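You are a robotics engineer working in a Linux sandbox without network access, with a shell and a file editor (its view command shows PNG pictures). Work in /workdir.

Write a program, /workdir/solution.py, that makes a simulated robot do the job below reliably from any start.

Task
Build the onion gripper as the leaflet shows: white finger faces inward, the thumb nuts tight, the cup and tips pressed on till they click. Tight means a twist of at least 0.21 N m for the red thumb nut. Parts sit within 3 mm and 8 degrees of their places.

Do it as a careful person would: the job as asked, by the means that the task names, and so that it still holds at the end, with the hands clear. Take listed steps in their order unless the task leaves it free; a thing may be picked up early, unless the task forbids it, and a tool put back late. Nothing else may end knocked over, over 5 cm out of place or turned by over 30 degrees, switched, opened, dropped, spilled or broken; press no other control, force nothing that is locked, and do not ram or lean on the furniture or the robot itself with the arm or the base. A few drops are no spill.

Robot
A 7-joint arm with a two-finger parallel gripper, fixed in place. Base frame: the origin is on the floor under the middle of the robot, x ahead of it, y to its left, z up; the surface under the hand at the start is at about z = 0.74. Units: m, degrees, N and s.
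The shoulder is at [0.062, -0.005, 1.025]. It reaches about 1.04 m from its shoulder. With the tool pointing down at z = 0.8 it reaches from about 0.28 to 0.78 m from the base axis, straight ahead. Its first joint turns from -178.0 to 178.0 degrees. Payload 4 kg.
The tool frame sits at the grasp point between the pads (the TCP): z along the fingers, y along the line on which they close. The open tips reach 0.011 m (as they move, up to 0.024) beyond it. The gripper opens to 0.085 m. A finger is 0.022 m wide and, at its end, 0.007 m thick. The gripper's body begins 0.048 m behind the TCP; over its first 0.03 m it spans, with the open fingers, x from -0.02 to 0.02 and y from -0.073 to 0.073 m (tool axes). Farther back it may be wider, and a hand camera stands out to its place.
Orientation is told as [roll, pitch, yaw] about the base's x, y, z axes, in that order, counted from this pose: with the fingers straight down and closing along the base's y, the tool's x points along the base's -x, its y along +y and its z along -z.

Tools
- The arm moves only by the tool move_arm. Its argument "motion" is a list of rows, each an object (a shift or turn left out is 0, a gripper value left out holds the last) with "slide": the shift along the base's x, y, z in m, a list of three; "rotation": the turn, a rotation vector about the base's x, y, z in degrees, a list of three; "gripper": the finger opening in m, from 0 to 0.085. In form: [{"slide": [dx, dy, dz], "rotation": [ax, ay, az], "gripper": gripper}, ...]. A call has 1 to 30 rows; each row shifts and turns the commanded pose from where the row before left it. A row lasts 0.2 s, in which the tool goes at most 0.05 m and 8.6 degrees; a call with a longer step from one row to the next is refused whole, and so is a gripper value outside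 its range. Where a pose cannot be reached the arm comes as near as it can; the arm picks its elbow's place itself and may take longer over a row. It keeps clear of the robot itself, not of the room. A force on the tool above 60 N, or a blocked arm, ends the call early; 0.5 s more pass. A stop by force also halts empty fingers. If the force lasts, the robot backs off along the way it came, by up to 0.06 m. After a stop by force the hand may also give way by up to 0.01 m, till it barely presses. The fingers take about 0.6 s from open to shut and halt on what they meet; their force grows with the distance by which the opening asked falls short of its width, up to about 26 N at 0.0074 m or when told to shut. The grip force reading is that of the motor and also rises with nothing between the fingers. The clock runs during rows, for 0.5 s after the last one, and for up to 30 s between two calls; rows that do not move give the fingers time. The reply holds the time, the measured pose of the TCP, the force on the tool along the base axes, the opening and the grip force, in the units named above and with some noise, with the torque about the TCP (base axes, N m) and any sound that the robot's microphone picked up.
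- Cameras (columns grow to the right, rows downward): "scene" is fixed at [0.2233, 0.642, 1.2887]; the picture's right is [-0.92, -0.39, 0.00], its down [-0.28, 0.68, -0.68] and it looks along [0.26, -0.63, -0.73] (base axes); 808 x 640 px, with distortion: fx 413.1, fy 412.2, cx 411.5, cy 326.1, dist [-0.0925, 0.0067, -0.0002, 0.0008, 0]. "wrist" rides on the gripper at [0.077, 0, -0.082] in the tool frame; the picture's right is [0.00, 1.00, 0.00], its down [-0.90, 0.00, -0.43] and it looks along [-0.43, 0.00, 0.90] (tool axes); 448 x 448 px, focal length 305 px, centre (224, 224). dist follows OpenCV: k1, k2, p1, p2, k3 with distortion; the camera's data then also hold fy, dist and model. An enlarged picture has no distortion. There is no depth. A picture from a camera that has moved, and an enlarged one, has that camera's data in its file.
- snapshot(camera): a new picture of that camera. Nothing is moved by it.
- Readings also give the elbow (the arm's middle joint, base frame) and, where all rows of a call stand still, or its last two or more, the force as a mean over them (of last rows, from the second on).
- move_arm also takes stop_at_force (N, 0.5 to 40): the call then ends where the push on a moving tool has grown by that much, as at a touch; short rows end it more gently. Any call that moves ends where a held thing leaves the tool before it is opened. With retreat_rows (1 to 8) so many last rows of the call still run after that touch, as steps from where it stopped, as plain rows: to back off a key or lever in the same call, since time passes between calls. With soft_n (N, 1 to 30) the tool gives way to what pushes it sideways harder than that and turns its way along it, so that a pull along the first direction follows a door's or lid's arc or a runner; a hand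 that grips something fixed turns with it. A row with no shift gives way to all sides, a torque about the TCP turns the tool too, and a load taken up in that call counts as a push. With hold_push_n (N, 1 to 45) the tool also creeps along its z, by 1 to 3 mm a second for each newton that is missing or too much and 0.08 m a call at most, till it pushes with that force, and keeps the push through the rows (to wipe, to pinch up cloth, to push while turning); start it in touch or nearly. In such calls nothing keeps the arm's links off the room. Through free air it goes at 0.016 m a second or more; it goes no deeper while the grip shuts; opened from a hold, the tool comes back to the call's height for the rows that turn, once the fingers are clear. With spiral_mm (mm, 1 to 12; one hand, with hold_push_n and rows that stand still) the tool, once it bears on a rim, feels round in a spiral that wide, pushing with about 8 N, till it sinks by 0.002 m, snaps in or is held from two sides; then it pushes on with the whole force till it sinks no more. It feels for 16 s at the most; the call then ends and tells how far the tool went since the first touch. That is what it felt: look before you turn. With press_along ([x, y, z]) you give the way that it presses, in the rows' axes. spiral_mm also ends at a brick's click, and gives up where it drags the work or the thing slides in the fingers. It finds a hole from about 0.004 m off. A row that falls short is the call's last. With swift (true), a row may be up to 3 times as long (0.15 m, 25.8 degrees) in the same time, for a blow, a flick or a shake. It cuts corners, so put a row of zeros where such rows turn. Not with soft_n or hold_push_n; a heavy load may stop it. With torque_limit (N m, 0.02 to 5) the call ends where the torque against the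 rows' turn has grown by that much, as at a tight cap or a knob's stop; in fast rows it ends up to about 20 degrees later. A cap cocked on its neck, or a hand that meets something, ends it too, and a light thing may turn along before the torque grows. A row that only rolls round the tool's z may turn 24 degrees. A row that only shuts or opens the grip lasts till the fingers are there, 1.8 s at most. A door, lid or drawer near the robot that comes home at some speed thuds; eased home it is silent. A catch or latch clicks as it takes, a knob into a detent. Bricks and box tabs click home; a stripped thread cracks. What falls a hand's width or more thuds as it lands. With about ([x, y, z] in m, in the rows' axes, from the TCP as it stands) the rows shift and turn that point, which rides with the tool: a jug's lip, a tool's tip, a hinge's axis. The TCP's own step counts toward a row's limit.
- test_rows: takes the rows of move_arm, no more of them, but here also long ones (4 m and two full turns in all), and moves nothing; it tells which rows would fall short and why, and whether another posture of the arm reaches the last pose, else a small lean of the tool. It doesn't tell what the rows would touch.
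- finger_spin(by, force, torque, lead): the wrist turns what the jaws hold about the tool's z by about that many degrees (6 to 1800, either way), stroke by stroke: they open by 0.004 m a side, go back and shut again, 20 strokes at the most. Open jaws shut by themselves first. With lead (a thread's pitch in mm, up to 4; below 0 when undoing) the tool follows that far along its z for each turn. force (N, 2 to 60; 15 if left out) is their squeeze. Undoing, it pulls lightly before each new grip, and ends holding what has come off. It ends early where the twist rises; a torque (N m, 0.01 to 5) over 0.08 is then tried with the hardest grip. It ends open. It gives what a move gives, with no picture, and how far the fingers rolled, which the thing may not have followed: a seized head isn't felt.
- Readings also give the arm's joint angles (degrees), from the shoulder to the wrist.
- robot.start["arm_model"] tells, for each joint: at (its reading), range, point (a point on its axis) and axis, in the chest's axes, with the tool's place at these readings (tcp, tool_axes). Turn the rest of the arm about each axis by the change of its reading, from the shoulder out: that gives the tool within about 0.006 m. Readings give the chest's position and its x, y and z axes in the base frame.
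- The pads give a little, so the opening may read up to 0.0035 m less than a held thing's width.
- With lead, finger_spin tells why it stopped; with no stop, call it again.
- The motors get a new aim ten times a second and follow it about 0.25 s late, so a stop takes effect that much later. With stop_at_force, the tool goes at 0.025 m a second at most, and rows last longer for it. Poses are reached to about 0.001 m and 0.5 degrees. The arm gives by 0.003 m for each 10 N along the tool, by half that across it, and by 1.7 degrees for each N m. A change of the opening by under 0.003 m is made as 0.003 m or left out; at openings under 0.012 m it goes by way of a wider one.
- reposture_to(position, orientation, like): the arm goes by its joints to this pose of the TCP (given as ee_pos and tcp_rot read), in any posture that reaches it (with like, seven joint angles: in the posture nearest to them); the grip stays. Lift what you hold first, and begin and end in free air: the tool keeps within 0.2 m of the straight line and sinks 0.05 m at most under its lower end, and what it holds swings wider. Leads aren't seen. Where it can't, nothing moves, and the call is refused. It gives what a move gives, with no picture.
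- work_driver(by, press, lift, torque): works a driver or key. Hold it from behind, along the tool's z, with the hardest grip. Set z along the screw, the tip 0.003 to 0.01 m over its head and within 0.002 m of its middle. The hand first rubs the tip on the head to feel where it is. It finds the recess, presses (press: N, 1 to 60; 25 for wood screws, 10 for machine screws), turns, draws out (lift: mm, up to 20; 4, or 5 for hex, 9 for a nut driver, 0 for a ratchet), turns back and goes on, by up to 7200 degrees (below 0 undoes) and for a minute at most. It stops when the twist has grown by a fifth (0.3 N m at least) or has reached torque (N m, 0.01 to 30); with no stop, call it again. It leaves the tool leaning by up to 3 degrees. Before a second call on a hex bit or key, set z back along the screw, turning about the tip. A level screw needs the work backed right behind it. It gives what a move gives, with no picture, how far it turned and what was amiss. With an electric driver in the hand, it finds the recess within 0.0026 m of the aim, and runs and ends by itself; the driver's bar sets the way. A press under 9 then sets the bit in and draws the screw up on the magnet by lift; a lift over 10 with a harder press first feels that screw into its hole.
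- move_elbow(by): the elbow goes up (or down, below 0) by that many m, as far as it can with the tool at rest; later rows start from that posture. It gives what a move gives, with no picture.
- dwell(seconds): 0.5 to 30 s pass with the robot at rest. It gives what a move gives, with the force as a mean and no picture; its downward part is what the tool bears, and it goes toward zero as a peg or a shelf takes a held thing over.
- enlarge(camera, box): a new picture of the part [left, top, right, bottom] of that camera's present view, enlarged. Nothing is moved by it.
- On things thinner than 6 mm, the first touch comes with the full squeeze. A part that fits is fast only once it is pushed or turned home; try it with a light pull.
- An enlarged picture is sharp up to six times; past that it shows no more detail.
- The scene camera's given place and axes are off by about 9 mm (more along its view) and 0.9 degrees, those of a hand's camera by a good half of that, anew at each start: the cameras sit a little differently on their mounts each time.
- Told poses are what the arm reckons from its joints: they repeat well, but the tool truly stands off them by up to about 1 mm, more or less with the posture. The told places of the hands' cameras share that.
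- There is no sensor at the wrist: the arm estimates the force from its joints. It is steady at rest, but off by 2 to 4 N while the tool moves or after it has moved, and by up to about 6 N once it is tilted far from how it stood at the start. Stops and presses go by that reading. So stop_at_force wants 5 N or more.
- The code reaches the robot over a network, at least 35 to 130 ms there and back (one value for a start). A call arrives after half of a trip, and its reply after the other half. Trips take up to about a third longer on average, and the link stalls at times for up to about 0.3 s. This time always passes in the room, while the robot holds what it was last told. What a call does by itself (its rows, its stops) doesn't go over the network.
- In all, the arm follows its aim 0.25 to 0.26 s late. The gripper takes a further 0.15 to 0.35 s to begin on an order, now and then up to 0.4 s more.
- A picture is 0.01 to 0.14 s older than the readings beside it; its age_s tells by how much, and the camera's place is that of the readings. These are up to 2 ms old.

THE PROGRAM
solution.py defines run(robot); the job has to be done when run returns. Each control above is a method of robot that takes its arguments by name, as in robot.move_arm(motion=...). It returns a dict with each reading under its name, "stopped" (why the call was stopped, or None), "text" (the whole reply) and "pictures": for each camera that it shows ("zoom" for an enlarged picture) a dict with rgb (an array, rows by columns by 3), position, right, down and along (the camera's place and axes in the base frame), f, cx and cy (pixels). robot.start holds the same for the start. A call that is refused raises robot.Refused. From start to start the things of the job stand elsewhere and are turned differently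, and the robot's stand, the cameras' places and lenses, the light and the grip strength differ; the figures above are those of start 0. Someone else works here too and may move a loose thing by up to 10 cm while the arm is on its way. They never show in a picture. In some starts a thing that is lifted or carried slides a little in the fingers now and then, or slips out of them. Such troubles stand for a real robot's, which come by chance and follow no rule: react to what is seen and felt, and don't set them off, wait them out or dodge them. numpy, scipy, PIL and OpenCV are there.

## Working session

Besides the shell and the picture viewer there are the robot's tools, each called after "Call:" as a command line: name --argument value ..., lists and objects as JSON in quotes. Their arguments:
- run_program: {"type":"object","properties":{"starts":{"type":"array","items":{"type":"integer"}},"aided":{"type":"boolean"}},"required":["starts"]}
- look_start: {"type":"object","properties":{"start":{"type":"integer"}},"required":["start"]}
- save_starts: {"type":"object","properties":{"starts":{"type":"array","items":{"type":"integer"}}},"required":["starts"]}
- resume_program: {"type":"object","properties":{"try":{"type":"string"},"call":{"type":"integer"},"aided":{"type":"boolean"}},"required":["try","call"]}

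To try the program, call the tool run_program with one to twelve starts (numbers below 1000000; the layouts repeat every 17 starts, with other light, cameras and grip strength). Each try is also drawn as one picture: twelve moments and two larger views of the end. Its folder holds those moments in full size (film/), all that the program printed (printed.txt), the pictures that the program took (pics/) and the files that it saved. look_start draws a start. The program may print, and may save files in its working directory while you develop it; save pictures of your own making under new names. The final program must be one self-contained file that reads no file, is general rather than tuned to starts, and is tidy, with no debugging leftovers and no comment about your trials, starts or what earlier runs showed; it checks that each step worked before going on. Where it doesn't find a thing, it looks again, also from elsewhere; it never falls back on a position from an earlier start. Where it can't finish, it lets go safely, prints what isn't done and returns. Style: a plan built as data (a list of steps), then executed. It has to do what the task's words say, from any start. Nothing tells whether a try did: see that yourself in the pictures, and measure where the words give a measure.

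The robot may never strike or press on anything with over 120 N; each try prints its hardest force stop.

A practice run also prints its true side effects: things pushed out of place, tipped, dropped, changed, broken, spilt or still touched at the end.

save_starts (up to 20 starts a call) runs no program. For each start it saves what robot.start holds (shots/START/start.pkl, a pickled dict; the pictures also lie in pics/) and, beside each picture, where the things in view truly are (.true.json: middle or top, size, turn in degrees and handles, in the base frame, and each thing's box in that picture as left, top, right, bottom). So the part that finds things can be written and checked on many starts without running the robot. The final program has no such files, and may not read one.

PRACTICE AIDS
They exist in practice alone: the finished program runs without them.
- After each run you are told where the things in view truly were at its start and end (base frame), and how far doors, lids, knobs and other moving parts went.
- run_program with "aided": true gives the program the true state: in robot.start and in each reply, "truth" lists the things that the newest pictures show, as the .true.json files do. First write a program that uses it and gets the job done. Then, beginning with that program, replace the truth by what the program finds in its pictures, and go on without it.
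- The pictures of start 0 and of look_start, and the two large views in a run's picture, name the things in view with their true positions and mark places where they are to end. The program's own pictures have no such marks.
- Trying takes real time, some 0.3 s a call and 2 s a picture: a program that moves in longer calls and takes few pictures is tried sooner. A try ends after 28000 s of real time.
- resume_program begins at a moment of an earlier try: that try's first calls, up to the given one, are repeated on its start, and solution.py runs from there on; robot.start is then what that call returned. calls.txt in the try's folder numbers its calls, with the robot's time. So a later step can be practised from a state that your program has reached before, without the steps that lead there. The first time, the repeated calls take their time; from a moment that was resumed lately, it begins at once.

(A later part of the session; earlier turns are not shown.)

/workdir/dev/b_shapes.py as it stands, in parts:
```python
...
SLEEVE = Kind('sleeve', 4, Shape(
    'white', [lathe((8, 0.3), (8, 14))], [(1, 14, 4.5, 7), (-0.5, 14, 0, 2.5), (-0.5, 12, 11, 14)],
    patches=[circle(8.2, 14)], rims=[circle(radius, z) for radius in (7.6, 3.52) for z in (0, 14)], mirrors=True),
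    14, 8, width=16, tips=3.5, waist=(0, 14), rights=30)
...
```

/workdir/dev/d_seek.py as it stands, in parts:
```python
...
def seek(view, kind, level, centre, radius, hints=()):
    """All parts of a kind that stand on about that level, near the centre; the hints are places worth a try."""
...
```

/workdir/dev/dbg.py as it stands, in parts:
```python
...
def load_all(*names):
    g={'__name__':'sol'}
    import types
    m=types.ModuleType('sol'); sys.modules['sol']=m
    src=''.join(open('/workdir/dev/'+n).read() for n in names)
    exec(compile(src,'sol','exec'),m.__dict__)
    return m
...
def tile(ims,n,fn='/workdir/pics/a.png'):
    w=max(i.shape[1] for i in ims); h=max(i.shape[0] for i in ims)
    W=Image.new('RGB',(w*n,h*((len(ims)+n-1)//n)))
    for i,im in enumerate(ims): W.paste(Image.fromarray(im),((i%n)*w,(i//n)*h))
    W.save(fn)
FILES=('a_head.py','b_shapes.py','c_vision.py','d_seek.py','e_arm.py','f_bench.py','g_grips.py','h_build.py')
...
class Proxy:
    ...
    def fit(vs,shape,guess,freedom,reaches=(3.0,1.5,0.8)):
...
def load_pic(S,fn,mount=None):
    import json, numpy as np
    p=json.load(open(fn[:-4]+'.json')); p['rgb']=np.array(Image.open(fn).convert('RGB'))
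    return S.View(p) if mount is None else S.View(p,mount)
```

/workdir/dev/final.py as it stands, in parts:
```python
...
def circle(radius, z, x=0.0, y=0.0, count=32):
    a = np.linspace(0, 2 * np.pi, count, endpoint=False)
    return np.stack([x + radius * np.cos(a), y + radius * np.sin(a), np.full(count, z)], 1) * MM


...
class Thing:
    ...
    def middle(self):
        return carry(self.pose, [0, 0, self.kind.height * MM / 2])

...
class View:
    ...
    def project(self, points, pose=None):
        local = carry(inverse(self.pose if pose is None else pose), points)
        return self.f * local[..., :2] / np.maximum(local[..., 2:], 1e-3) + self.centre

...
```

Call:
run_program --starts '[112,113,114,115,116,117,118,119,120,121,122,123]'

```text
start 112: the program ran to its end; ended at 1405 s after 1005 calls; force stops 0; side effects: none; picture: runs/049_start112/film.png
truly, at the start (base frame, m): gripper palm middle [0.548, 0.135, 0.774], turned 37.0 degrees; bellows finger middle [0.445, 0.473, 0.787], turned -28.0 degrees; bellows finger middle [0.392, 0.398, 0.791], turned -164.0 degrees; bellows finger middle [0.457, 0.364, 0.791], turned -45.0 degrees; bellows finger middle [0.5, 0.32, 0.791], turned -45.0 degrees; spacer sleeve middle [0.658, 0.005, 0.751], turned -45.0 degrees; spacer sleeve middle [0.701, -0.039, 0.751], turned -45.0 degrees; spacer sleeve middle [0.804, -0.153, 0.751], turned 88.0 degrees; spacer sleeve middle [0.711, -0.075, 0.751], turned -150.0 degrees; suction stem middle [0.315, 0.373, 0.775], turned -4.0 degrees; clamp plate middle [0.811, 0.026, 0.761], turned -45.0 degrees; red thumb nut middle [0.617, -0.037, 0.752], turned -45.0 degrees; finger tip middle [0.27, 0.352, 0.756], turned -45.0 degrees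; red thumb nut middle [0.66, -0.08, 0.752], turned -45.0 degrees; finger tip middle [0.365, 0.332, 0.756], turned 95.0 degrees; red thumb nut middle [0.704, -0.124, 0.752], turned -45.0 degrees
truly, at the end (base frame, m): gripper palm middle [0.547, 0.135, 0.774], turned 36.0 degrees; bellows finger middle [0.576, 0.094, 0.811], turned -144.0 degrees; bellows finger middle [0.517, 0.175, 0.811], turned 36.0 degrees; bellows finger middle [0.587, 0.164, 0.811], turned -54.0 degrees; bellows finger middle [0.506, 0.105, 0.811], turned 126.0 degrees; suction stem middle [0.546, 0.135, 0.795], turned -43.0 degrees; clamp plate middle [0.547, 0.135, 0.793], turned 36.0 degrees; red thumb nut middle [0.56, 0.216, 0.804], turned 3.0 degrees; finger tip middle [0.587, 0.164, 0.862], turned -162.0 degrees; red thumb nut middle [0.466, 0.147, 0.804], turned -60.0 degrees; finger tip middle [0.517, 0.175, 0.862], turned 86.0 degrees; red thumb nut middle [0.534, 0.054, 0.804], turned 21.0 degrees; finger tip middle [0.576, 0.094, 0.862], turned -54.0 degrees; red thumb nut middle [0.628, 0.122, 0.804], turned -68.0 degrees; finger tip middle [0.506, 0.105, 0.862], turned -128.0 degrees; suction cup middle [0.546, 0.135, 0.833], turned -99.0 degrees
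sleeve 1 on: the sleeve is no longer where it was seen
sleeve 1 on: there is no way to take the part
real 1400 cpu 153

start 113: the program ran to its end; ended at 1300 s after 944 calls; force stops 0; side effects: none; picture: runs/049_start113/film.png
truly, at the start (base frame, m): gripper palm middle [0.59, 0.249, 0.774], turned -21.0 degrees; bellows finger middle [0.39, 0.55, 0.791], turned 0.0 degrees; bellows finger middle [0.433, 0.526, 0.791], turned -45.0 degrees; bellows finger middle [0.492, 0.47, 0.791], turned -45.0 degrees; bellows finger middle [0.536, 0.426, 0.791], turned -45.0 degrees; spacer sleeve middle [0.693, 0.111, 0.751], turned -45.0 degrees; spacer sleeve middle [0.737, 0.067, 0.751], turned -45.0 degrees; spacer sleeve middle [0.781, 0.023, 0.751], turned -45.0 degrees; spacer sleeve middle [0.856, -0.032, 0.751], turned 94.0 degrees; suction stem middle [0.384, 0.476, 0.775], turned -45.0 degrees; clamp plate middle [0.846, 0.133, 0.761], turned -45.0 degrees; red thumb nut middle [0.652, 0.07, 0.752], turned -45.0 degrees; finger tip middle [0.336, 0.498, 0.756], turned 24.0 degrees; red thumb nut middle [0.696, 0.026, 0.752], turned -45.0 degrees; finger tip middle [0.379, 0.417, 0.756], turned -153.0 degrees; red thumb nut middle [0.74, -0.018, 0.752], turned -45.0 degrees
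truly, at the end (base frame, m): gripper palm middle [0.59, 0.25, 0.774], turned -22.0 degrees; bellows finger middle [0.543, 0.268, 0.811], turned 69.0 degrees; bellows finger middle [0.571, 0.204, 0.811], turned 158.0 degrees; bellows finger middle [0.636, 0.232, 0.811], turned -112.0 degrees; bellows finger middle [0.609, 0.296, 0.811], turned -22.0 degrees; suction stem middle [0.589, 0.25, 0.795], turned -82.0 degrees; clamp plate middle [0.589, 0.25, 0.793], turned -22.0 degrees; red thumb nut middle [0.557, 0.325, 0.804], turned 33.0 degrees; finger tip middle [0.636, 0.232, 0.862], turned 33.0 degrees; red thumb nut middle [0.514, 0.217, 0.804], turned -59.0 degrees; finger tip middle [0.543, 0.268, 0.862], turned -145.0 degrees; red thumb nut middle [0.665, 0.282, 0.804], turned -64.0 degrees; finger tip middle [0.571, 0.204, 0.862], turned -112.0 degrees; red thumb nut middle [0.622, 0.174, 0.804], turned 32.0 degrees; finger tip middle [0.609, 0.296, 0.862], turned -112.0 degrees; suction cup middle [0.589, 0.25, 0.833], turned -67.0 degrees
real 1342 cpu 101

start 114: the program ran to its end; ended at 1227 s after 918 calls; force stops 0; side effects: none; picture: runs/049_start114/film.png
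truly, at the start (base frame, m): gripper palm middle [0.461, 0.28, 0.774], turned 146.0 degrees; bellows finger middle [0.292, 0.586, 0.791], turned 1.0 degrees; bellows finger middle [0.406, 0.605, 0.791], turned -57.0 degrees; bellows finger middle [0.421, 0.54, 0.791], turned -45.0 degrees; bellows finger middle [0.465, 0.497, 0.791], turned -45.0 degrees; spacer sleeve middle [0.611, 0.168, 0.751], turned -44.0 degrees; spacer sleeve middle [0.656, 0.125, 0.751], turned -44.0 degrees; spacer sleeve middle [0.678, 0.08, 0.751], turned 132.0 degrees; spacer sleeve middle [0.746, 0.04, 0.751], turned -44.0 degrees; suction stem middle [0.31, 0.52, 0.775], turned 170.0 degrees; clamp plate middle [0.764, 0.194, 0.761], turned -44.0 degrees; red thumb nut middle [0.571, 0.126, 0.752], turned -44.0 degrees; finger tip middle [0.361, 0.696, 0.752], turned -86.0 degrees; red thumb nut middle [0.616, 0.083, 0.752], turned -44.0 degrees; finger tip middle [0.314, 0.641, 0.756], turned -13.0 degrees; red thumb nut middle [0.661, 0.04, 0.752], turned -44.0 degrees
truly, at the end (base frame, m): gripper palm middle [0.461, 0.28, 0.774], turned 144.0 degrees; bellows finger middle [0.421, 0.309, 0.811], turned 54.0 degrees; bellows finger middle [0.432, 0.239, 0.811], turned 144.0 degrees; bellows finger middle [0.501, 0.251, 0.811], turned -126.0 degrees; bellows finger middle [0.49, 0.321, 0.811], turned -36.0 degrees; suction stem middle [0.46, 0.28, 0.795], turned 149.0 degrees; clamp plate middle [0.46, 0.281, 0.793], turned 54.0 degrees; red thumb nut middle [0.38, 0.267, 0.804], turned -99.0 degrees; finger tip middle [0.432, 0.239, 0.862], turned -177.0 degrees; red thumb nut middle [0.474, 0.199, 0.804], turned 0.0 degrees; finger tip middle [0.421, 0.309, 0.862],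 turned -34.0 degrees; red thumb nut middle [0.447, 0.361, 0.804], turned 17.0 degrees; finger tip middle [0.501, 0.251, 0.862], turned -51.0 degrees; red thumb nut middle [0.542, 0.294, 0.804], turned -75.0 degrees; finger tip middle [0.49, 0.321, 0.862], turned -126.0 degrees; suction cup middle [0.46, 0.28, 0.833], turned -96.0 degrees
real 1242 cpu 89

start 115: the program ran to its end; ended at 1232 s after 930 calls; force stops 0; side effects: none; picture: runs/049_start115/film.png
truly, at the start (base frame, m): gripper palm middle [0.473, 0.261, 0.774], turned -165.0 degrees; bellows finger middle [0.302, 0.524, 0.791], turned 126.0 degrees; bellows finger middle [0.215, 0.545, 0.791], turned 45.0 degrees; bellows finger middle [0.346, 0.486, 0.791], turned -47.0 degrees; bellows finger middle [0.389, 0.441, 0.791], turned -47.0 degrees; spacer sleeve middle [0.551, 0.111, 0.751], turned -45.0 degrees; spacer sleeve middle [0.595, 0.067, 0.751], turned -45.0 degrees; spacer sleeve middle [0.639, 0.023, 0.751], turned -45.0 degrees; spacer sleeve middle [0.681, -0.046, 0.751], turned -133.0 degrees; suction stem middle [0.239, 0.496, 0.775], turned -47.0 degrees; clamp plate middle [0.705, 0.133, 0.761], turned -45.0 degrees; red thumb nut middle [0.511, 0.069, 0.752], turned -45.0 degrees; finger tip middle [0.266, 0.457, 0.756], turned 67.0 degrees; red thumb nut middle [0.554, 0.026, 0.752], turned -45.0 degrees; finger tip middle [0.19, 0.483, 0.756], turned -37.0 degrees; red thumb nut middle [0.598, -0.018, 0.752], turned -45.0 degrees
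truly, at the end (base frame, m): gripper palm middle [0.472, 0.261, 0.774], turned -166.0 degrees; bellows finger middle [0.424, 0.249, 0.811], turned 104.0 degrees; bellows finger middle [0.46, 0.31, 0.811], turned 14.0 degrees; bellows finger middle [0.521, 0.274, 0.811], turned -76.0 degrees; bellows finger middle [0.484, 0.213, 0.811], turned -166.0 degrees; suction stem middle [0.472, 0.261, 0.795], turned -107.0 degrees; clamp plate middle [0.472, 0.261, 0.793], turned -76.0 degrees; red thumb nut middle [0.542, 0.219, 0.804], turned -120.0 degrees; finger tip middle [0.484, 0.213, 0.862], turned 21.0 degrees; red thumb nut middle [0.43, 0.191, 0.804], turned -16.0 degrees; finger tip middle [0.521, 0.274, 0.862], turned -7.0 degrees; red thumb nut middle [0.514, 0.332, 0.804], turned -16.0 degrees; finger tip middle [0.424, 0.249, 0.862], turned -3.0 degrees; red thumb nut middle [0.402, 0.303, 0.804], turned -107.0 degrees; finger tip middle [0.46, 0.31, 0.862], turned -93.0 degrees; suction cup middle [0.472, 0.261, 0.833], turned -77.0 degrees
real 1286 cpu 88

start 116: the program ran to its end; ended at 1296 s after 1004 calls; force stops 0; side effects: none; picture: runs/049_start116/film.png
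truly, at the start (base frame, m): gripper palm middle [0.458, -0.229, 0.774], turned -98.0 degrees; bellows finger middle [0.572, 0.104, 0.791], turned -80.0 degrees; bellows finger middle [0.545, 0.053, 0.791], turned -90.0 degrees; bellows finger middle [0.545, -0.009, 0.791], turned -90.0 degrees; bellows finger middle [0.544, -0.071, 0.791], turned -90.0 degrees; spacer sleeve middle [0.418, -0.412, 0.751], turned -90.0 degrees; spacer sleeve middle [0.418, -0.474, 0.751], turned -90.0 degrees; spacer sleeve middle [0.418, -0.536, 0.751], turned -90.0 degrees; spacer sleeve middle [0.425, -0.627, 0.751], turned 99.0 degrees; suction stem middle [0.47, 0.127, 0.775], turned -143.0 degrees; clamp plate middle [0.542, -0.505, 0.761], turned -90.0 degrees; red thumb nut middle [0.36, -0.412, 0.752], turned -90.0 degrees; finger tip middle [0.396, 0.055, 0.756], turned 177.0 degrees; red thumb nut middle [0.36, -0.474, 0.752], turned -90.0 degrees; finger tip middle [0.463, 0.067, 0.756], turned 111.0 degrees; red thumb nut middle [0.36, -0.536, 0.752], turned -90.0 degrees
truly, at the end (base frame, m): gripper palm middle [0.457, -0.228, 0.774], turned -99.0 degrees; bellows finger middle [0.507, -0.235, 0.811], turned -99.0 degrees; bellows finger middle [0.465, -0.178, 0.811], turned -9.0 degrees; bellows finger middle [0.407, -0.22, 0.811], turned 82.0 degrees; bellows finger middle [0.45, -0.277, 0.811], turned 171.0 degrees; suction stem middle [0.457, -0.227, 0.795], turned 178.0 degrees; clamp plate middle [0.457, -0.228, 0.793], turned -9.0 degrees; red thumb nut middle [0.506, -0.294, 0.804], turned -108.0 degrees; finger tip middle [0.45, -0.277, 0.862], turned 153.0 degrees; red thumb nut middle [0.391, -0.277, 0.804], turned -16.0 degrees; finger tip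 middle [0.407, -0.22, 0.862], turned -2.0 degrees; red thumb nut middle [0.523, -0.179, 0.804], turned -17.0 degrees; finger tip middle [0.507, -0.235, 0.862], turned 171.0 degrees; red thumb nut middle [0.408, -0.162, 0.804], turned -111.0 degrees; finger tip middle [0.465, -0.178, 0.862], turned -82.0 degrees; suction cup middle [0.457, -0.227, 0.833], turned -143.0 degrees
real 1374 cpu 87

start 117: the program ran to its end; ended at 1364 s after 962 calls; force stops 0; side effects: none; picture: runs/049_start117/film.png
truly, at the start (base frame, m): gripper palm middle [0.605, 0.17, 0.774], turned -147.0 degrees; bellows finger middle [0.386, 0.403, 0.791], turned 148.0 degrees; bellows finger middle [0.484, 0.5, 0.791], turned -40.0 degrees; bellows finger middle [0.531, 0.461, 0.791], turned -40.0 degrees; bellows finger middle [0.579, 0.421, 0.791], turned -40.0 degrees; spacer sleeve middle [0.728, 0.075, 0.751], turned -45.0 degrees; spacer sleeve middle [0.772, 0.031, 0.751], turned -45.0 degrees; spacer sleeve middle [0.796, -0.005, 0.751], turned -92.0 degrees; spacer sleeve middle [0.837, -0.049, 0.751], turned -116.0 degrees; suction stem middle [0.443, 0.432, 0.775], turned -125.0 degrees; clamp plate middle [0.882, 0.097, 0.761], turned -45.0 degrees; red thumb nut middle [0.687, 0.034, 0.752], turned -45.0 degrees; finger tip middle [0.435, 0.54, 0.756], turned -129.0 degrees; red thumb nut middle [0.731, -0.01, 0.752], turned -45.0 degrees; finger tip middle [0.398, 0.507, 0.756], turned 0.0 degrees; red thumb nut middle [0.775, -0.053, 0.752], turned -45.0 degrees
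truly, at the end (base frame, m): gripper palm middle [0.604, 0.169, 0.774], turned -147.0 degrees; bellows finger middle [0.631, 0.127, 0.811], turned -147.0 degrees; bellows finger middle [0.647, 0.196, 0.811], turned -58.0 degrees; bellows finger middle [0.563, 0.142, 0.811], turned 123.0 degrees; bellows finger middle [0.577, 0.211, 0.811], turned 32.0 degrees; suction stem middle [0.604, 0.169, 0.795], turned -152.0 degrees; clamp plate middle [0.605, 0.169, 0.793], turned 32.0 degrees; red thumb nut middle [0.587, 0.089, 0.804], turned -1.0 degrees; finger tip middle [0.563, 0.142, 0.862], turned 113.0 degrees; red thumb nut middle [0.622, 0.25, 0.804], turned -1.0 degrees; finger tip middle [0.577, 0.211, 0.862], turned -28.0 degrees; red thumb nut middle [0.524, 0.187, 0.804], turned -88.0 degrees; finger tip middle [0.647, 0.196, 0.862], turned -52.0 degrees; red thumb nut middle [0.684, 0.152, 0.804], turned 74.0 degrees; finger tip middle [0.631, 0.127, 0.862], turned -37.0 degrees; suction cup middle [0.604, 0.169, 0.833], turned -51.0 degrees
cup on: the cup is not gripped squarely
real 1371 cpu 110

start 118: the program ran to its end; ended at 1642 s after 1181 calls; force stops 0; side effects: none; picture: runs/049_start118/film.png
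truly, at the start (base frame, m): gripper palm middle [0.583, 0.4, 0.774], turned -34.0 degrees; bellows finger middle [0.331, 0.655, 0.791], turned 53.0 degrees; bellows finger middle [0.421, 0.61, 0.791], turned -48.0 degrees; bellows finger middle [0.457, 0.576, 0.791], turned -45.0 degrees; bellows finger middle [0.5, 0.532, 0.791], turned -45.0 degrees; spacer sleeve middle [0.658, 0.217, 0.751], turned -45.0 degrees; spacer sleeve middle [0.701, 0.173, 0.751], turned -45.0 degrees; spacer sleeve middle [0.763, 0.107, 0.751], turned 116.0 degrees; spacer sleeve middle [0.789, 0.085, 0.751], turned -45.0 degrees; suction stem middle [0.278, 0.598, 0.775], turned 61.0 degrees; clamp plate middle [0.811, 0.239, 0.761], turned -45.0 degrees; red thumb nut middle [0.617, 0.176, 0.752], turned -45.0 degrees; finger tip middle [0.343, 0.527, 0.756], turned 153.0 degrees; red thumb nut middle [0.66, 0.132, 0.752], turned -45.0 degrees; finger tip middle [0.408, 0.68, 0.756], turned -112.0 degrees; red thumb nut middle [0.704, 0.088, 0.752], turned -45.0 degrees
truly, at the end (base frame, m): gripper palm middle [0.583, 0.399, 0.774], turned -35.0 degrees; bellows finger middle [0.555, 0.359, 0.811], turned 145.0 degrees; bellows finger middle [0.542, 0.428, 0.811], turned 55.0 degrees; bellows finger middle [0.612, 0.441, 0.811], turned -35.0 degrees; bellows finger middle [0.625, 0.37, 0.811], turned -125.0 degrees; clamp plate middle [0.584, 0.399, 0.793], turned 55.0 degrees; red thumb nut middle [0.664, 0.414, 0.804], turned -99.0 degrees; finger tip middle [0.625, 0.37, 0.862], turned 148.0 degrees; red thumb nut middle [0.503, 0.385, 0.804], turned -93.0 degrees; finger tip middle [0.555, 0.359, 0.862], turned -148.0 degrees; red thumb nut middle [0.598, 0.319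, 0.804], turned 0.0 degrees; finger tip middle [0.612, 0.441, 0.862], turned -66.0 degrees; red thumb nut middle [0.569, 0.48, 0.804], turned 18.0 degrees; finger tip middle [0.542, 0.428, 0.862], turned -36.0 degrees; suction cup middle [0.583, 0.399, 0.833], turned -96.0 degrees; finger tray middle [0.385, 0.548, 0.746], turned -45.0 degrees
real 1542 cpu 100

start 119: the program ran to its end; ended at 1428 s after 997 calls; force stops 0; side effects: none; picture: runs/049_start119/film.png
truly, at the start (base frame, m): gripper palm middle [0.466, 0.235, 0.774], turned -60.0 degrees; bellows finger middle [0.314, 0.528, 0.791], turned 67.0 degrees; bellows finger middle [0.218, 0.472, 0.791], turned -65.0 degrees; bellows finger middle [0.34, 0.473, 0.791], turned -40.0 degrees; bellows finger middle [0.387, 0.433, 0.791], turned -40.0 degrees; spacer sleeve middle [0.551, 0.111, 0.751], turned -45.0 degrees; spacer sleeve middle [0.595, 0.067, 0.751], turned -45.0 degrees; spacer sleeve middle [0.622, 0.039, 0.751], turned -150.0 degrees; spacer sleeve middle [0.683, -0.021, 0.751], turned -45.0 degrees; suction stem middle [0.301, 0.589, 0.771], turned -46.0 degrees; clamp plate middle [0.705, 0.133, 0.761], turned -45.0 degrees; red thumb nut middle [0.511, 0.069, 0.752], turned -45.0 degrees; finger tip middle [0.276, 0.455, 0.756], turned 131.0 degrees; red thumb nut middle [0.554, 0.026, 0.752], turned -45.0 degrees; finger tip middle [0.194, 0.52, 0.756], turned -85.0 degrees; red thumb nut middle [0.598, -0.018, 0.752], turned -45.0 degrees
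truly, at the end (base frame, m): gripper palm middle [0.465, 0.235, 0.774], turned -60.0 degrees; bellows finger middle [0.421, 0.211, 0.811], turned 119.0 degrees; bellows finger middle [0.49, 0.192, 0.811], turned -150.0 degrees; bellows finger middle [0.441, 0.279, 0.811], turned 30.0 degrees; bellows finger middle [0.509, 0.26, 0.811], turned -60.0 degrees; suction stem middle [0.465, 0.235, 0.795], turned -91.0 degrees; clamp plate middle [0.466, 0.236, 0.793], turned -61.0 degrees; red thumb nut middle [0.544, 0.214, 0.804], turned -126.0 degrees; finger tip middle [0.421, 0.211, 0.862], turned 144.0 degrees; red thumb nut middle [0.444, 0.156, 0.804], turned -4.0 degrees; finger tip middle [0.509, 0.26, 0.862], turned 139.0 degrees; red thumb nut middle [0.487, 0.314, 0.804], turned -9.0 degrees; finger tip middle [0.441, 0.279, 0.862], turned -71.0 degrees; red thumb nut middle [0.386, 0.257, 0.804], turned -97.0 degrees; finger tip middle [0.49, 0.192, 0.862], turned -71.0 degrees; suction cup middle [0.465, 0.235, 0.833], turned -41.0 degrees
sleeve 1 on: the sleeve is no longer where it was seen
tip 3 on: the tip does not stand as it seemed to
real 1456 cpu 184

start 120: the program ran to its end; ended at 1223 s after 911 calls; force stops 0; side effects: none; picture: runs/049_start120/film.png
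truly, at the start (base frame, m): gripper palm middle [0.458, 0.256, 0.774], turned -164.0 degrees; bellows finger middle [0.291, 0.625, 0.791], turned 50.0 degrees; bellows finger middle [0.318, 0.543, 0.791], turned 146.0 degrees; bellows finger middle [0.386, 0.505, 0.791], turned -45.0 degrees; bellows finger middle [0.43, 0.461, 0.791], turned -45.0 degrees; spacer sleeve middle [0.587, 0.146, 0.751], turned -45.0 degrees; spacer sleeve middle [0.631, 0.102, 0.751], turned -45.0 degrees; spacer sleeve middle [0.65, 0.066, 0.751], turned -71.0 degrees; spacer sleeve middle [0.718, 0.014, 0.751], turned -45.0 degrees; suction stem middle [0.237, 0.524, 0.775], turned -102.0 degrees; clamp plate middle [0.74, 0.168, 0.761], turned -45.0 degrees; red thumb nut middle [0.546, 0.105, 0.752], turned -45.0 degrees; finger tip middle [0.326, 0.484, 0.756], turned -156.0 degrees; red thumb nut middle [0.59, 0.061, 0.752], turned -45.0 degrees; finger tip middle [0.217, 0.462, 0.756], turned -78.0 degrees; red thumb nut middle [0.634, 0.017, 0.752], turned -45.0 degrees
truly, at the end (base frame, m): gripper palm middle [0.456, 0.258, 0.774], turned -164.0 degrees; bellows finger middle [0.47, 0.21, 0.811], turned -163.0 degrees; bellows finger middle [0.408, 0.244, 0.811], turned 106.0 degrees; bellows finger middle [0.504, 0.272, 0.811], turned -74.0 degrees; bellows finger middle [0.442, 0.306, 0.811], turned 16.0 degrees; suction stem middle [0.456, 0.257, 0.795], turned -145.0 degrees; clamp plate middle [0.455, 0.258, 0.793], turned 16.0 degrees; red thumb nut middle [0.384, 0.297, 0.804], turned -139.0 degrees; finger tip middle [0.442, 0.306, 0.862], turned 159.0 degrees; red thumb nut middle [0.528, 0.218, 0.804], turned -116.0 degrees; finger tip middle [0.408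, 0.244, 0.862], turned -48.0 degrees; red thumb nut middle [0.496, 0.329, 0.804], turned -24.0 degrees; finger tip middle [0.504, 0.272, 0.862], turned 0.0 degrees; red thumb nut middle [0.416, 0.186, 0.804], turned -22.0 degrees; finger tip middle [0.47, 0.21, 0.862], turned -89.0 degrees; suction cup middle [0.456, 0.257, 0.833], turned -60.0 degrees
real 1277 cpu 94

start 121: the program ran to its end; ended at 1581 s after 1037 calls; force stops 0; side effects: none; picture: runs/049_start121/film.png
truly, at the start (base frame, m): gripper palm middle [0.571, 0.299, 0.774], turned 29.0 degrees; bellows finger middle [0.256, 0.5, 0.791], turned -88.0 degrees; bellows finger middle [0.435, 0.586, 0.791], turned -71.0 degrees; bellows finger middle [0.449, 0.523, 0.791], turned -43.0 degrees; bellows finger middle [0.494, 0.481, 0.791], turned -43.0 degrees; spacer sleeve middle [0.658, 0.146, 0.751], turned -45.0 degrees; spacer sleeve middle [0.701, 0.102, 0.751], turned -45.0 degrees; spacer sleeve middle [0.732, 0.042, 0.751], turned -68.0 degrees; spacer sleeve middle [0.809, -0.008, 0.751], turned 71.0 degrees; suction stem middle [0.292, 0.537, 0.775], turned 142.0 degrees; clamp plate middle [0.811, 0.168, 0.761], turned -45.0 degrees; red thumb nut middle [0.617, 0.105, 0.752], turned -45.0 degrees; finger tip middle [0.369, 0.488, 0.756], turned 48.0 degrees; red thumb nut middle [0.66, 0.061, 0.752], turned -45.0 degrees; finger tip middle [0.354, 0.583, 0.756], turned 0.0 degrees; red thumb nut middle [0.704, 0.017, 0.752], turned -45.0 degrees
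truly, at the end (base frame, m): gripper palm middle [0.572, 0.298, 0.774], turned 29.0 degrees; bellows finger middle [0.529, 0.273, 0.811], turned 120.0 degrees; bellows finger middle [0.597, 0.254, 0.811], turned -151.0 degrees; bellows finger middle [0.548, 0.341, 0.811], turned 29.0 degrees; bellows finger middle [0.616, 0.322, 0.811], turned -60.0 degrees; suction stem middle [0.572, 0.298, 0.795], turned 111.0 degrees; clamp plate middle [0.572, 0.298, 0.793], turned 30.0 degrees; red thumb nut middle [0.493, 0.32, 0.804], turned -122.0 degrees; finger tip middle [0.616, 0.322, 0.862], turned 16.0 degrees; red thumb nut middle [0.651, 0.276, 0.804], turned -100.0 degrees; finger tip middle [0.529, 0.273, 0.862], turned -121.0 degrees; red thumb nut middle [0.594, 0.377, 0.804], turned -9.0 degrees; finger tip middle [0.598, 0.254, 0.862], turned -74.0 degrees; red thumb nut middle [0.55, 0.219, 0.804], turned -1.0 degrees; finger tip middle [0.548, 0.341, 0.862], turned -59.0 degrees; suction cup middle [0.572, 0.298, 0.833], turned 16.0 degrees
sleeve 1 on: the sleeve is no longer where it was seen
sleeve 4 on: the sleeve is not gripped squarely
real 1528 cpu 138

start 122: the program ran to its end; ended at 1344 s after 973 calls; force stops 0; side effects: none; picture: runs/049_start122/film.png
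truly, at the start (base frame, m): gripper palm middle [0.568, 0.239, 0.774], turned 148.0 degrees; bellows finger middle [0.385, 0.573, 0.791], turned 52.0 degrees; bellows finger middle [0.467, 0.519, 0.791], turned -134.0 degrees; bellows finger middle [0.488, 0.474, 0.791], turned -46.0 degrees; bellows finger middle [0.532, 0.43, 0.791], turned -46.0 degrees; spacer sleeve middle [0.693, 0.111, 0.751], turned -45.0 degrees; spacer sleeve middle [0.737, 0.067, 0.751], turned -45.0 degrees; spacer sleeve middle [0.792, 0.029, 0.751], turned 38.0 degrees; spacer sleeve middle [0.824, -0.021, 0.751], turned -45.0 degrees; suction stem middle [0.447, 0.613, 0.771], turned -22.0 degrees; clamp plate middle [0.846, 0.133, 0.761], turned -45.0 degrees; red thumb nut middle [0.652, 0.07, 0.752], turned -45.0 degrees; finger tip middle [0.302, 0.466, 0.756], turned -46.0 degrees; red thumb nut middle [0.696, 0.026, 0.752], turned -45.0 degrees; finger tip middle [0.373, 0.419, 0.756], turned 78.0 degrees; red thumb nut middle [0.74, -0.018, 0.752], turned -45.0 degrees
truly, at the end (base frame, m): gripper palm middle [0.567, 0.239, 0.774], turned 147.0 degrees; bellows finger middle [0.594, 0.281, 0.811], turned -33.0 degrees; bellows finger middle [0.54, 0.198, 0.811], turned 147.0 degrees; bellows finger middle [0.525, 0.266, 0.811], turned 58.0 degrees; bellows finger middle [0.608, 0.212, 0.811], turned -123.0 degrees; suction stem middle [0.566, 0.239, 0.795], turned -55.0 degrees; clamp plate middle [0.567, 0.239, 0.793], turned 57.0 degrees; red thumb nut middle [0.549, 0.319, 0.804], turned 23.0 degrees; finger tip middle [0.608, 0.212, 0.862], turned -52.0 degrees; red thumb nut middle [0.487, 0.222, 0.804], turned -65.0 degrees; finger tip middle [0.525, 0.266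, 0.862], turned 62.0 degrees; red thumb nut middle [0.647, 0.257, 0.804], turned -64.0 degrees; finger tip middle [0.54, 0.198, 0.862], turned -124.0 degrees; red thumb nut middle [0.584, 0.159, 0.804], turned 10.0 degrees; finger tip middle [0.594, 0.281, 0.862], turned -124.0 degrees; suction cup middle [0.566, 0.239, 0.833], turned -79.0 degrees
real 1365 cpu 94

start 123: the program ran to its end; ended at 1315 s after 946 calls; force stops 0; side effects: none; picture: runs/049_start123/film.png
truly, at the start (base frame, m): gripper palm middle [0.411, 0.217, 0.774], turned -76.0 degrees; bellows finger middle [0.263, 0.557, 0.791], turned -45.0 degrees; bellows finger middle [0.336, 0.523, 0.791], turned 27.0 degrees; bellows finger middle [0.351, 0.47, 0.791], turned -45.0 degrees; bellows finger middle [0.394, 0.426, 0.791], turned -45.0 degrees; spacer sleeve middle [0.551, 0.111, 0.751], turned -45.0 degrees; spacer sleeve middle [0.595, 0.067, 0.751], turned -45.0 degrees; spacer sleeve middle [0.609, 0.024, 0.751], turned 73.0 degrees; spacer sleeve middle [0.683, -0.041, 0.751], turned 118.0 degrees; suction stem middle [0.244, 0.504, 0.775], turned -121.0 degrees; clamp plate middle [0.705, 0.133, 0.761], turned -45.0 degrees; red thumb nut middle [0.511, 0.069, 0.752], turned -45.0 degrees; finger tip middle [0.237, 0.445, 0.756], turned 94.0 degrees; red thumb nut middle [0.554, 0.026, 0.752], turned -45.0 degrees; finger tip middle [0.173, 0.479, 0.756], turned -175.0 degrees; red thumb nut middle [0.598, -0.018, 0.752], turned -45.0 degrees
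truly, at the end (base frame, m): gripper palm middle [0.41, 0.216, 0.774], turned -76.0 degrees; bellows finger middle [0.422, 0.168, 0.811], turned -167.0 degrees; bellows finger middle [0.361, 0.205, 0.811], turned 103.0 degrees; bellows finger middle [0.398, 0.265, 0.811], turned 13.0 degrees; bellows finger middle [0.459, 0.228, 0.811], turned -77.0 degrees; suction stem middle [0.409, 0.216, 0.795], turned -168.0 degrees; clamp plate middle [0.41, 0.216, 0.793], turned -77.0 degrees; red thumb nut middle [0.48, 0.173, 0.804], turned -140.0 degrees; finger tip middle [0.422, 0.168, 0.862], turned 34.0 degrees; red thumb nut middle [0.367, 0.146, 0.804], turned -25.0 degrees; finger tip middle [0.459, 0.228, 0.862], turned -146.0 degrees; red thumb nut middle [0.453, 0.286, 0.804], turned -26.0 degrees; finger tip middle [0.398, 0.265, 0.862], turned -93.0 degrees; red thumb nut middle [0.34, 0.259, 0.804], turned -116.0 degrees; finger tip middle [0.361, 0.205, 0.862], turned -2.0 degrees; suction cup middle [0.409, 0.216, 0.833], turned -47.0 degrees
real 1339 cpu 94
```

```bash
cd /workdir; for s in 112 119 121; do echo "--- $s"; awk '/===== sleeve 1/{p=1} /===== sleeve 2/{p=0} p' runs/049_start$s/notes.txt | grep -v STATE | cut -c1-210; done; grep -h " face " runs/049_*/notes.txt | awk '{print $4, ($5<0?"neg":"pos"), ($5>0.14||$5<-0.14?"clear":"edge")}' | sort | uniq -c
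```

```text
--- 112
[57 79s] ===== sleeve 1 on
[62 89s] centred [70.0, 8.4, -2.2, 99.3, 1.8, 65.5, -9.2] [72. 11.  0. 98.  0. 66. -9.]
[64 90s] looked for sleeve [0.059 0.42 ] ['tip', 'tip', 'finger', 'tip', 'tip', 'cup', 'finger', 'finger', 'finger']
[69 96s] looked for sleeve [0.403 0.409] ['tip', 'tip', 'tip', 'tip', 'cup', 'finger', 'finger', 'finger', 'finger']
[74 103s] looked for sleeve [0.714 0.365] ['finger', 'sleeve', 'tip', 'tip', 'tip', 'tip', 'cup', 'finger', 'finger', 'finger']
[76 107s] SETBACK sleeve 1 on the sleeve is no longer where it was seen [0.694 0.375 0.89 ]
[83 116s] guess sleeve 0.37 [0.712 0.394 0.752]
[90 127s] studied sleeve [716.7 397.4 752.9] lean 78 -156 0.54
[90 127s] guess sleeve 0.32 [0.73  0.369 0.752]
[98 141s] studied sleeve [733.4 370.5 752. ] lean 81 -166 0.44
[98 141s] guess sleeve 0.3 [0.707 0.375 0.752]
[105 155s] studied sleeve [702.8 369.2 757.7] lean 78 -50 0.56
[105 155s] guess sleeve 0.29 [0.69  0.412 0.744]
[114 171s] studied sleeve [693.4 411.7 749.4] lean 15 145 0.32
[114 171s] guess nut 0.2 [0.8   0.394 0.758]
[116 179s] SETBACK sleeve 1 on there is no way to take the part [0.647 0.337 1.032]
[122 185s] guess sleeve 0.42 [0.72  0.401 0.752]
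[129 197s] studied sleeve [725.1 406.5 745.5] lean 84 56 0.43
[129 197s] guess sleeve 0.34 [0.7   0.413 0.752]
[136 210s] studied sleeve [697.  417.3 737.6] lean 80 76 0.45
[136 210s] guess sleeve 0.36 [0.687 0.397 0.744]
[144 225s] studied sleeve [689.9 395.6 756.4] lean 86 -158 0.5
[144 225s] guess nut 0.18 [0.8   0.374 0.758]
[150 239s] looked for sleeve [0.059 0.42 ] ['finger', 'tip', 'tip', 'tip', 'tip', 'cup', 'finger', 'finger', 'finger']
[154 247s] centred [5.5, 19.9, 2.6, 90.1, 3.0, 44.8, -7.8] [ 4. 22.  0. 91.  0. 46. -7.]
[156 249s] looked for sleeve [ 0.692 -0.034] ['nut', 'nut', 'nut', 'nut', 'plate', 'sleeve', 'sleeve', 'sleeve', 'sleeve', 'finger', 'tip', 'tip', 'tip', 'tip', 'cup', 'finger', 'finger', 'finger']
[159 253s] watch A sleeve [657.6   4.5 744.1] 0.0 single [ 0.6 -0.   1.9] 0.94
[162 257s] watch B sleeve [657.6   4.5 743.9] 0.0 single [ 0.5 -0.1  0.7] 0.98
[164 259s] watch C sleeve [657.8   4.4 744.5] 0.0 single [ 0.  -0.   0.1] 1.0
[166 261s] gripped sleeve 0.0161 36.5 lean 0.4
[167 261s] held sleeve [ 0.24 -0.04  0.   -0.    0.    0.  ] 0.99 0.0161
[170 266s] palm [-0.53 -0.2  -0.57] -0.04 0.96
[173 268s] held sleeve [-0.11  0.01  0.18 -0.   -0.06  0.  ] 0.94 0.0161
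[174 268s] palm [ 0.48 -0.15 -0.24] 0.06 0.99
[179 272s] settled [ 0.54  0.32 34.96] [ 0.05 -0.13  0.01]
[180 275s] down [ 0.47 -0.36 19.88] [ 1.3 -0.3  1.6] True
[181 280s] felt [-0.72  0.16 -0.32] [ 1.2 -0.7  1.7] stopped in row 3: it sank and bears again, or is held from two sides; the commanded pose is now the measured one
[184 282s] confirm sleeve [-0.33 -0.64  0.27] -0.0 0.92
--- 119
[59 82s] ===== sleeve 1 on
[65 92s] looked for sleeve [0.707 0.774] ['finger', 'tip', 'tip', 'tip', 'cup', 'finger', 'finger']
[71 100s] looked for sleeve [0.33  0.503] ['tip', 'tip', 'tip', 'tip', 'cup', 'finger', 'finger', 'finger', 'finger', 'sleeve']
[74 108s] stand up finger [0.34  0.473 0.79 ] lean 0 cost -28.0 hold 7.0 tool 0 79 -> [0.455 0.364 0.743] 0 0 182
[77 135s] refit [-0.9 -0.3 -0.6]
[84 144s] gripped finger 0.0163 42.7 lean 0.2
[95 164s] guess finger 0.75 [0.455 0.366 0.743]
[102 177s] studied finger [456.1 364.8 787.3] lean 0 0 0.84
[102 177s] guess nut 0.0 [0.591 0.428 0.757]
[104 195s] SETBACK sleeve 1 on the sleeve is no longer where it was seen [0.335 0.464 0.888]
[111 205s] guess sleeve 0.22 [0.468 0.325 0.751]
[118 217s] studied sleeve [465.9 330.4 761.2] lean 78 -60 0.28
[118 217s] guess sleeve 0.21 [0.378 0.272 0.751]
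[126 230s] studied sleeve [371.8 275.7 760.6] lean 77 -60 0.27
[126 230s] guess sleeve 0.22 [0.399 0.284 0.751]
[134 243s] studied sleeve [390.5 286.  757.2] lean 89 -150 0.23
[134 243s] guess nut 0.0 [0.59  0.423 0.757]
[140 253s] looked for sleeve [0.603 0.06 ] ['nut', 'nut', 'nut', 'nut', 'plate', 'sleeve', 'sleeve', 'sleeve', 'sleeve', 'tip', 'cup', 'finger', 'finger', 'tip', 'finger', 'tip', 'tip', 'finger']
[143 258s] watch A sleeve [682.4 -21.  743.5] 0.0 single [ 0.4 -0.   1.4] 0.97
[146 263s] watch B sleeve [683.1 -20.7 745.8] 0.0 single [-1.3  0.3 -2. ] 0.98
[148 264s] watch C sleeve [682.9 -20.9 745.2] 0.0 single [-1.3 -0.3 -2. ] 0.98
[150 267s] gripped sleeve 0.0161 43.3 lean 0.2
[151 267s] held sleeve [-0.42  0.24 -0.    0.   -0.   -0.  ] 0.94 0.0161
[154 272s] palm [-0.19  0.06 -0.84] -0.03 0.86
[157 274s] held sleeve [ 0.22  0.03 -0.38 -0.    0.24  0.  ] 0.97 0.0161
[158 274s] palm [ 0.38 -0.29 -0.77] -0.09 0.93
[163 278s] settled [-0.87  0.32 35.22] [ 0.04 -0.01  0.11]
[164 281s] down [ 0.15  0.19 20.93] [-0.2 -0.9  2.7] True
[165 299s] felt [-0.2   0.18  0.84] [ 1.6 -0.3  8.2] None
[168 302s] confirm sleeve [ 0.06 -0.26  1.02] -0.0 0.93
--- 121
[53 78s] ===== sleeve 1 on
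[59 88s] looked for sleeve [0.275 0.581] ['tip', 'tip', 'tip', 'cup', 'finger', 'finger', 'finger', 'tip']
[63 94s] looked for sleeve [0.444 0.552] ['tip', 'tip', 'tip', 'tip', 'cup', 'finger', 'finger', 'finger', 'sleeve', 'finger']
[67 103s] SETBACK sleeve 1 on the sleeve is no longer where it was seen [0.609 0.574 0.888]
[74 111s] guess sleeve 0.4 [0.598 0.634 0.752]
[80 123s] studied sleeve [600.6 641.1 754.7] lean 87 82 0.42
[80 123s] guess sleeve 0.34 [0.62  0.613 0.752]
[87 136s] studied sleeve [623.2 609.7 762.1] lean 90 -103 0.41
[87 136s] guess sleeve 0.34 [0.571 0.642 0.744]
[94 150s] studied sleeve [571.5 638.7 748. ] lean 89 -112 0.28
[94 150s] guess nut 0.47 [0.74  0.662 0.757]
[101 161s] studied nut [750.3 654.5 744.4] lean 25 73 0.11
[101 161s] guess nut 0.27 [0.674 0.67  0.757]
[106 174s] looked for sleeve [0.275 0.581] ['tip', 'tip', 'tip', 'cup', 'finger', 'finger', 'finger', 'finger', 'tip']
[111 181s] looked for sleeve [0.444 0.552] ['tip', 'tip', 'tip', 'tip', 'cup', 'finger', 'finger', 'finger', 'finger']
[115 188s] looked for sleeve [0.607 0.399] ['cup', 'finger', 'tip', 'finger', 'tip', 'tip', 'tip', 'finger', 'finger']
[121 199s] looked for sleeve [ 0.466 -0.109] ['cup', 'finger', 'tip', 'finger', 'tip', 'tip', 'tip', 'finger', 'finger']
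[126 207s] looked for sleeve [0.71  0.034] ['nut', 'nut', 'nut', 'nut', 'plate', 'sleeve', 'sleeve', 'sleeve', 'sleeve', 'cup', 'finger', 'tip', 'finger', 'tip', 'tip', 'tip', 'finger', 'finger']
[129 211s] watch A sleeve [657.3 146.3 743.9] 0.0 single [0.5 0.2 1.6] 0.96
[132 216s] watch B sleeve [657.5 146.3 744.5] 0.0 single [0.1 0.  0.1] 0.96
[134 218s] watch C sleeve [657.6 146.3 744.6] 0.0 single [-0.3 -0.2 -0.4] 1.0
[136 220s] gripped sleeve 0.0152 42.9 lean 0.1
[137 220s] held sleeve [ 0.79 -0.08  0.   -0.    0.   -0.  ] 0.99 0.0152
[140 225s] palm [-0.28 -0.    0.03] -0.0 0.96
[143 228s] held sleeve [-0.16  0.01  0.21  0.   -0.32 -0.  ] 0.9 0.0152
[144 228s] palm [ 0.2  -0.    0.25] -0.02 0.97
[147 231s] settled [ 0.   -0.36 35.25] [ 0.08  0.07 -0.  ]
[148 233s] down [-0.27  0.45 20.47] [ 0.2 -0.4  2.3] True
[149 252s] felt [-0.28  0.61  0.17] [-0.2 -3.4  8.2] None
[152 255s] confirm sleeve [-0.23 -0.63  0.01] 0.0 0.85
      5 -0.07 pos clear
      3 0 neg edge
     54 0 pos clear
     39 0 pos edge
     37 0.07 pos clear
      5 0.07 pos edge
```

```bash
cd /workdir; for a in "112 70 76" "119 67 71" "121 60 66"; do set -- $a; python3 dev/plist.py 049_start$1 $2 $3; done; cat dev/plist.py
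```

```text
073_zoom [0.22, 0.44, 1.13] 345; 076_zoom [0.31, 0.39, 1.13] 343; 070_zoom [0.53, 0.27, 0.95] 1300; 071_scene [0.23, 0.5, 1.45] 379; 064_zoom [0.64, 0.34, 0.94] 1326; 065_scene [0.06, -0.49, 1.29] 439; import sys,glob,json,os
for fn in sorted(glob.glob('/workdir/runs/%s/pics/*.json'%sys.argv[1]),key=lambda f:int(os.path.basename(f).split('_')[0])):
    n=int(os.path.basename(fn).split('_')[0])
    if 'true' in fn or not int(sys.argv[2])<=n<=int(sys.argv[3]): continue
    d=json.load(open(fn)); print(os.path.basename(fn)[:-5],[round(v,2) for v in d['position']],round(d['f']),end='; ')
```

```bash
cd /workdir; for a in "112 76 100" "119 70 90" "121 66 84"; do set -- $a; python3 dev/plist.py 049_start$1 $2 $3; echo; done; grep -n "enlarge\|snapshot" runs/049_start112/calls.txt | sed -n 18,32p | cut -c1-120
```

```text
076_zoom [0.31, 0.39, 1.13] 343; 079_zoom [0.35, 0.43, 1.14] 361; 082_zoom [0.43, 0.36, 1.14] 364; 085_zoom [0.66, 0.39, 1.14] 364; 088_zoom [0.71, 0.31, 1.14] 365; 091_wrist [0.75, 0.41, 0.98] 305; 095_zoom [0.64, 0.4, 1.14] 482; 099_zoom [0.69, 0.32, 1.14] 481; 
070_zoom [0.53, 0.27, 0.95] 1300; 071_scene [0.23, 0.5, 1.45] 379; 075_zoom [0.56, 0.59, 1.14] 374; 077_zoom [0.63, 0.53, 1.14] 376; 081_zoom [0.27, 0.5, 1.14] 373; 085_zoom [0.36, 0.45, 1.14] 374; 089_zoom [0.32, 0.44, 1.14] 332; 
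069_zoom [0.24, 0.55, 1.14] 377; 071_zoom [0.33, 0.51, 1.14] 376; 074_zoom [0.39, 0.56, 1.14] 377; 076_zoom [0.47, 0.5, 1.14] 376; 079_wrist [0.64, 0.64, 1.0] 305; 081_wrist [0.64, 0.61, 0.99] 305; 
44:44 66.9 s snapshot
47:47 69.4 s enlarge
48:48 69.6 s snapshot
57:57 79.0 s enlarge
58:58 79.2 s snapshot
61:61 85.5 s enlarge
64:64 90.3 s enlarge
66:66 92.5 s enlarge
69:69 96.3 s enlarge
71:71 100.1 s enlarge
74:74 103.4 s enlarge
76:76 107.5 s snapshot
80:80 112.9 s enlarge
83:83 115.9 s enlarge
85:85 122.0 s enlarge
```

```bash
cd /workdir; cat > dev/t31.py <<'E'
import sys,glob,pickle; sys.path.insert(0,'/workdir/dev')
from dbg import *
S=load_all(*FILES)
from sol import *
ims=[]
for run,pics,place in (('112',('085','088'),(0.714,0.365)),('119',('081','085'),(0.33,0.503)),('121',('074','076'),(0.444,0.552))):
    be=pickle.load(open('runs/049_start%s/state02.pkl'%run,'rb'))['bench']
    for p in pics:
        v=load_pic(S,'runs/049_start%s/pics/%s_zoom.png'%(run,p),be['mount']); v.rgb=v.rgb*np.float32(be['balance'])
        im=(np.clip(v.rgb,0,1)*255).astype(np.uint8).copy()
        for t in seek(v,SLEEVE,be['table']+0.004,np.array(place),0.22):
            q=fit([v],SLEEVE.shape,t.pose,[8,8,1,0,0,0],(5,2.5,1.5))[1]
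            print(run,p,np.round(t.pose[:3,3],4),round(q,2))
            cv2.circle(im,tuple(int(x) for x in v.project(t.middle())),14,(255,0,255),1)
        ims.append(im)
tile(ims[::2]+ims[1::2],3)
E
python3 dev/t31.py
```

```text
119 081 [0.3352 0.4633 0.7435] 0.63
119 085 [0.5167 0.5641 0.7435] 0.53
121 074 [0.6299 0.6268 0.7438] 0.66
121 076 [0.6173 0.6357 0.7438] 0.59
```

View /workdir/pics/a.png

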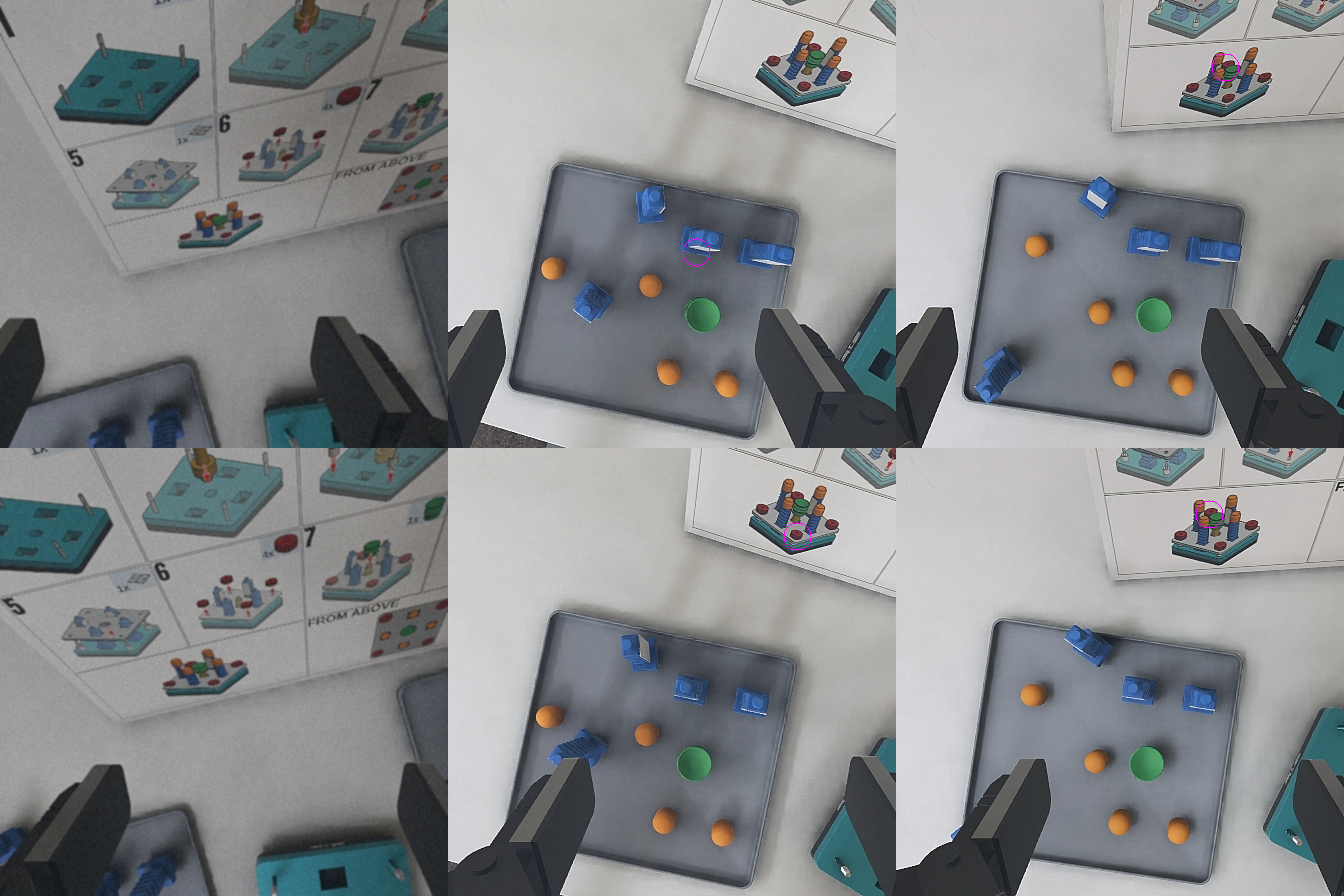

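```bash
cd /workdir; ls shots/3 shots/3/pics; python3 - <<'E'
import json,glob
d=json.load(open(sorted(glob.glob('/workdir/shots/3/pics/*scene.true.json'))[0]))
print(type(d), [ (t['name'],t.get('centre') or t.get('top'),t.get('size')) for t in (d if isinstance(d,list) else d['things']) if 'leaf' in t['name'] or 'sleeve' in t['name'] or 'card' in t['name']])
print({t['name'] for t in (d if isinstance(d,list) else d['things'])})
E
grep -h "looked for" runs/04[49]_*/notes.txt | awk '{print $5}' | sort | uniq -c
```

```text
shots/3:
pics
start.pkl

shots/3/pics:
000_scene.json
000_scene.png
000_scene.true.json
000_wrist.json
000_wrist.png
000_wrist.true.json
<class 'dict'> [('spacer sleeve', [0.693, 0.111, 0.751], [0.016, 0.016, 0.014]), ('spacer sleeve', [0.737, 0.067, 0.751], [0.016, 0.016, 0.014]), ('spacer sleeve', [0.792, 0.029, 0.751], [0.016, 0.016, 0.014]), ('spacer sleeve', [0.824, -0.021, 0.751], [0.016, 0.016, 0.014])]
{'clamp plate', 'suction stem', 'bellows finger', 'finger tip', 'red thumb nut', 'spacer sleeve', 'gripper palm'}
      4 plate
     50 sleeve
     24 stem
```

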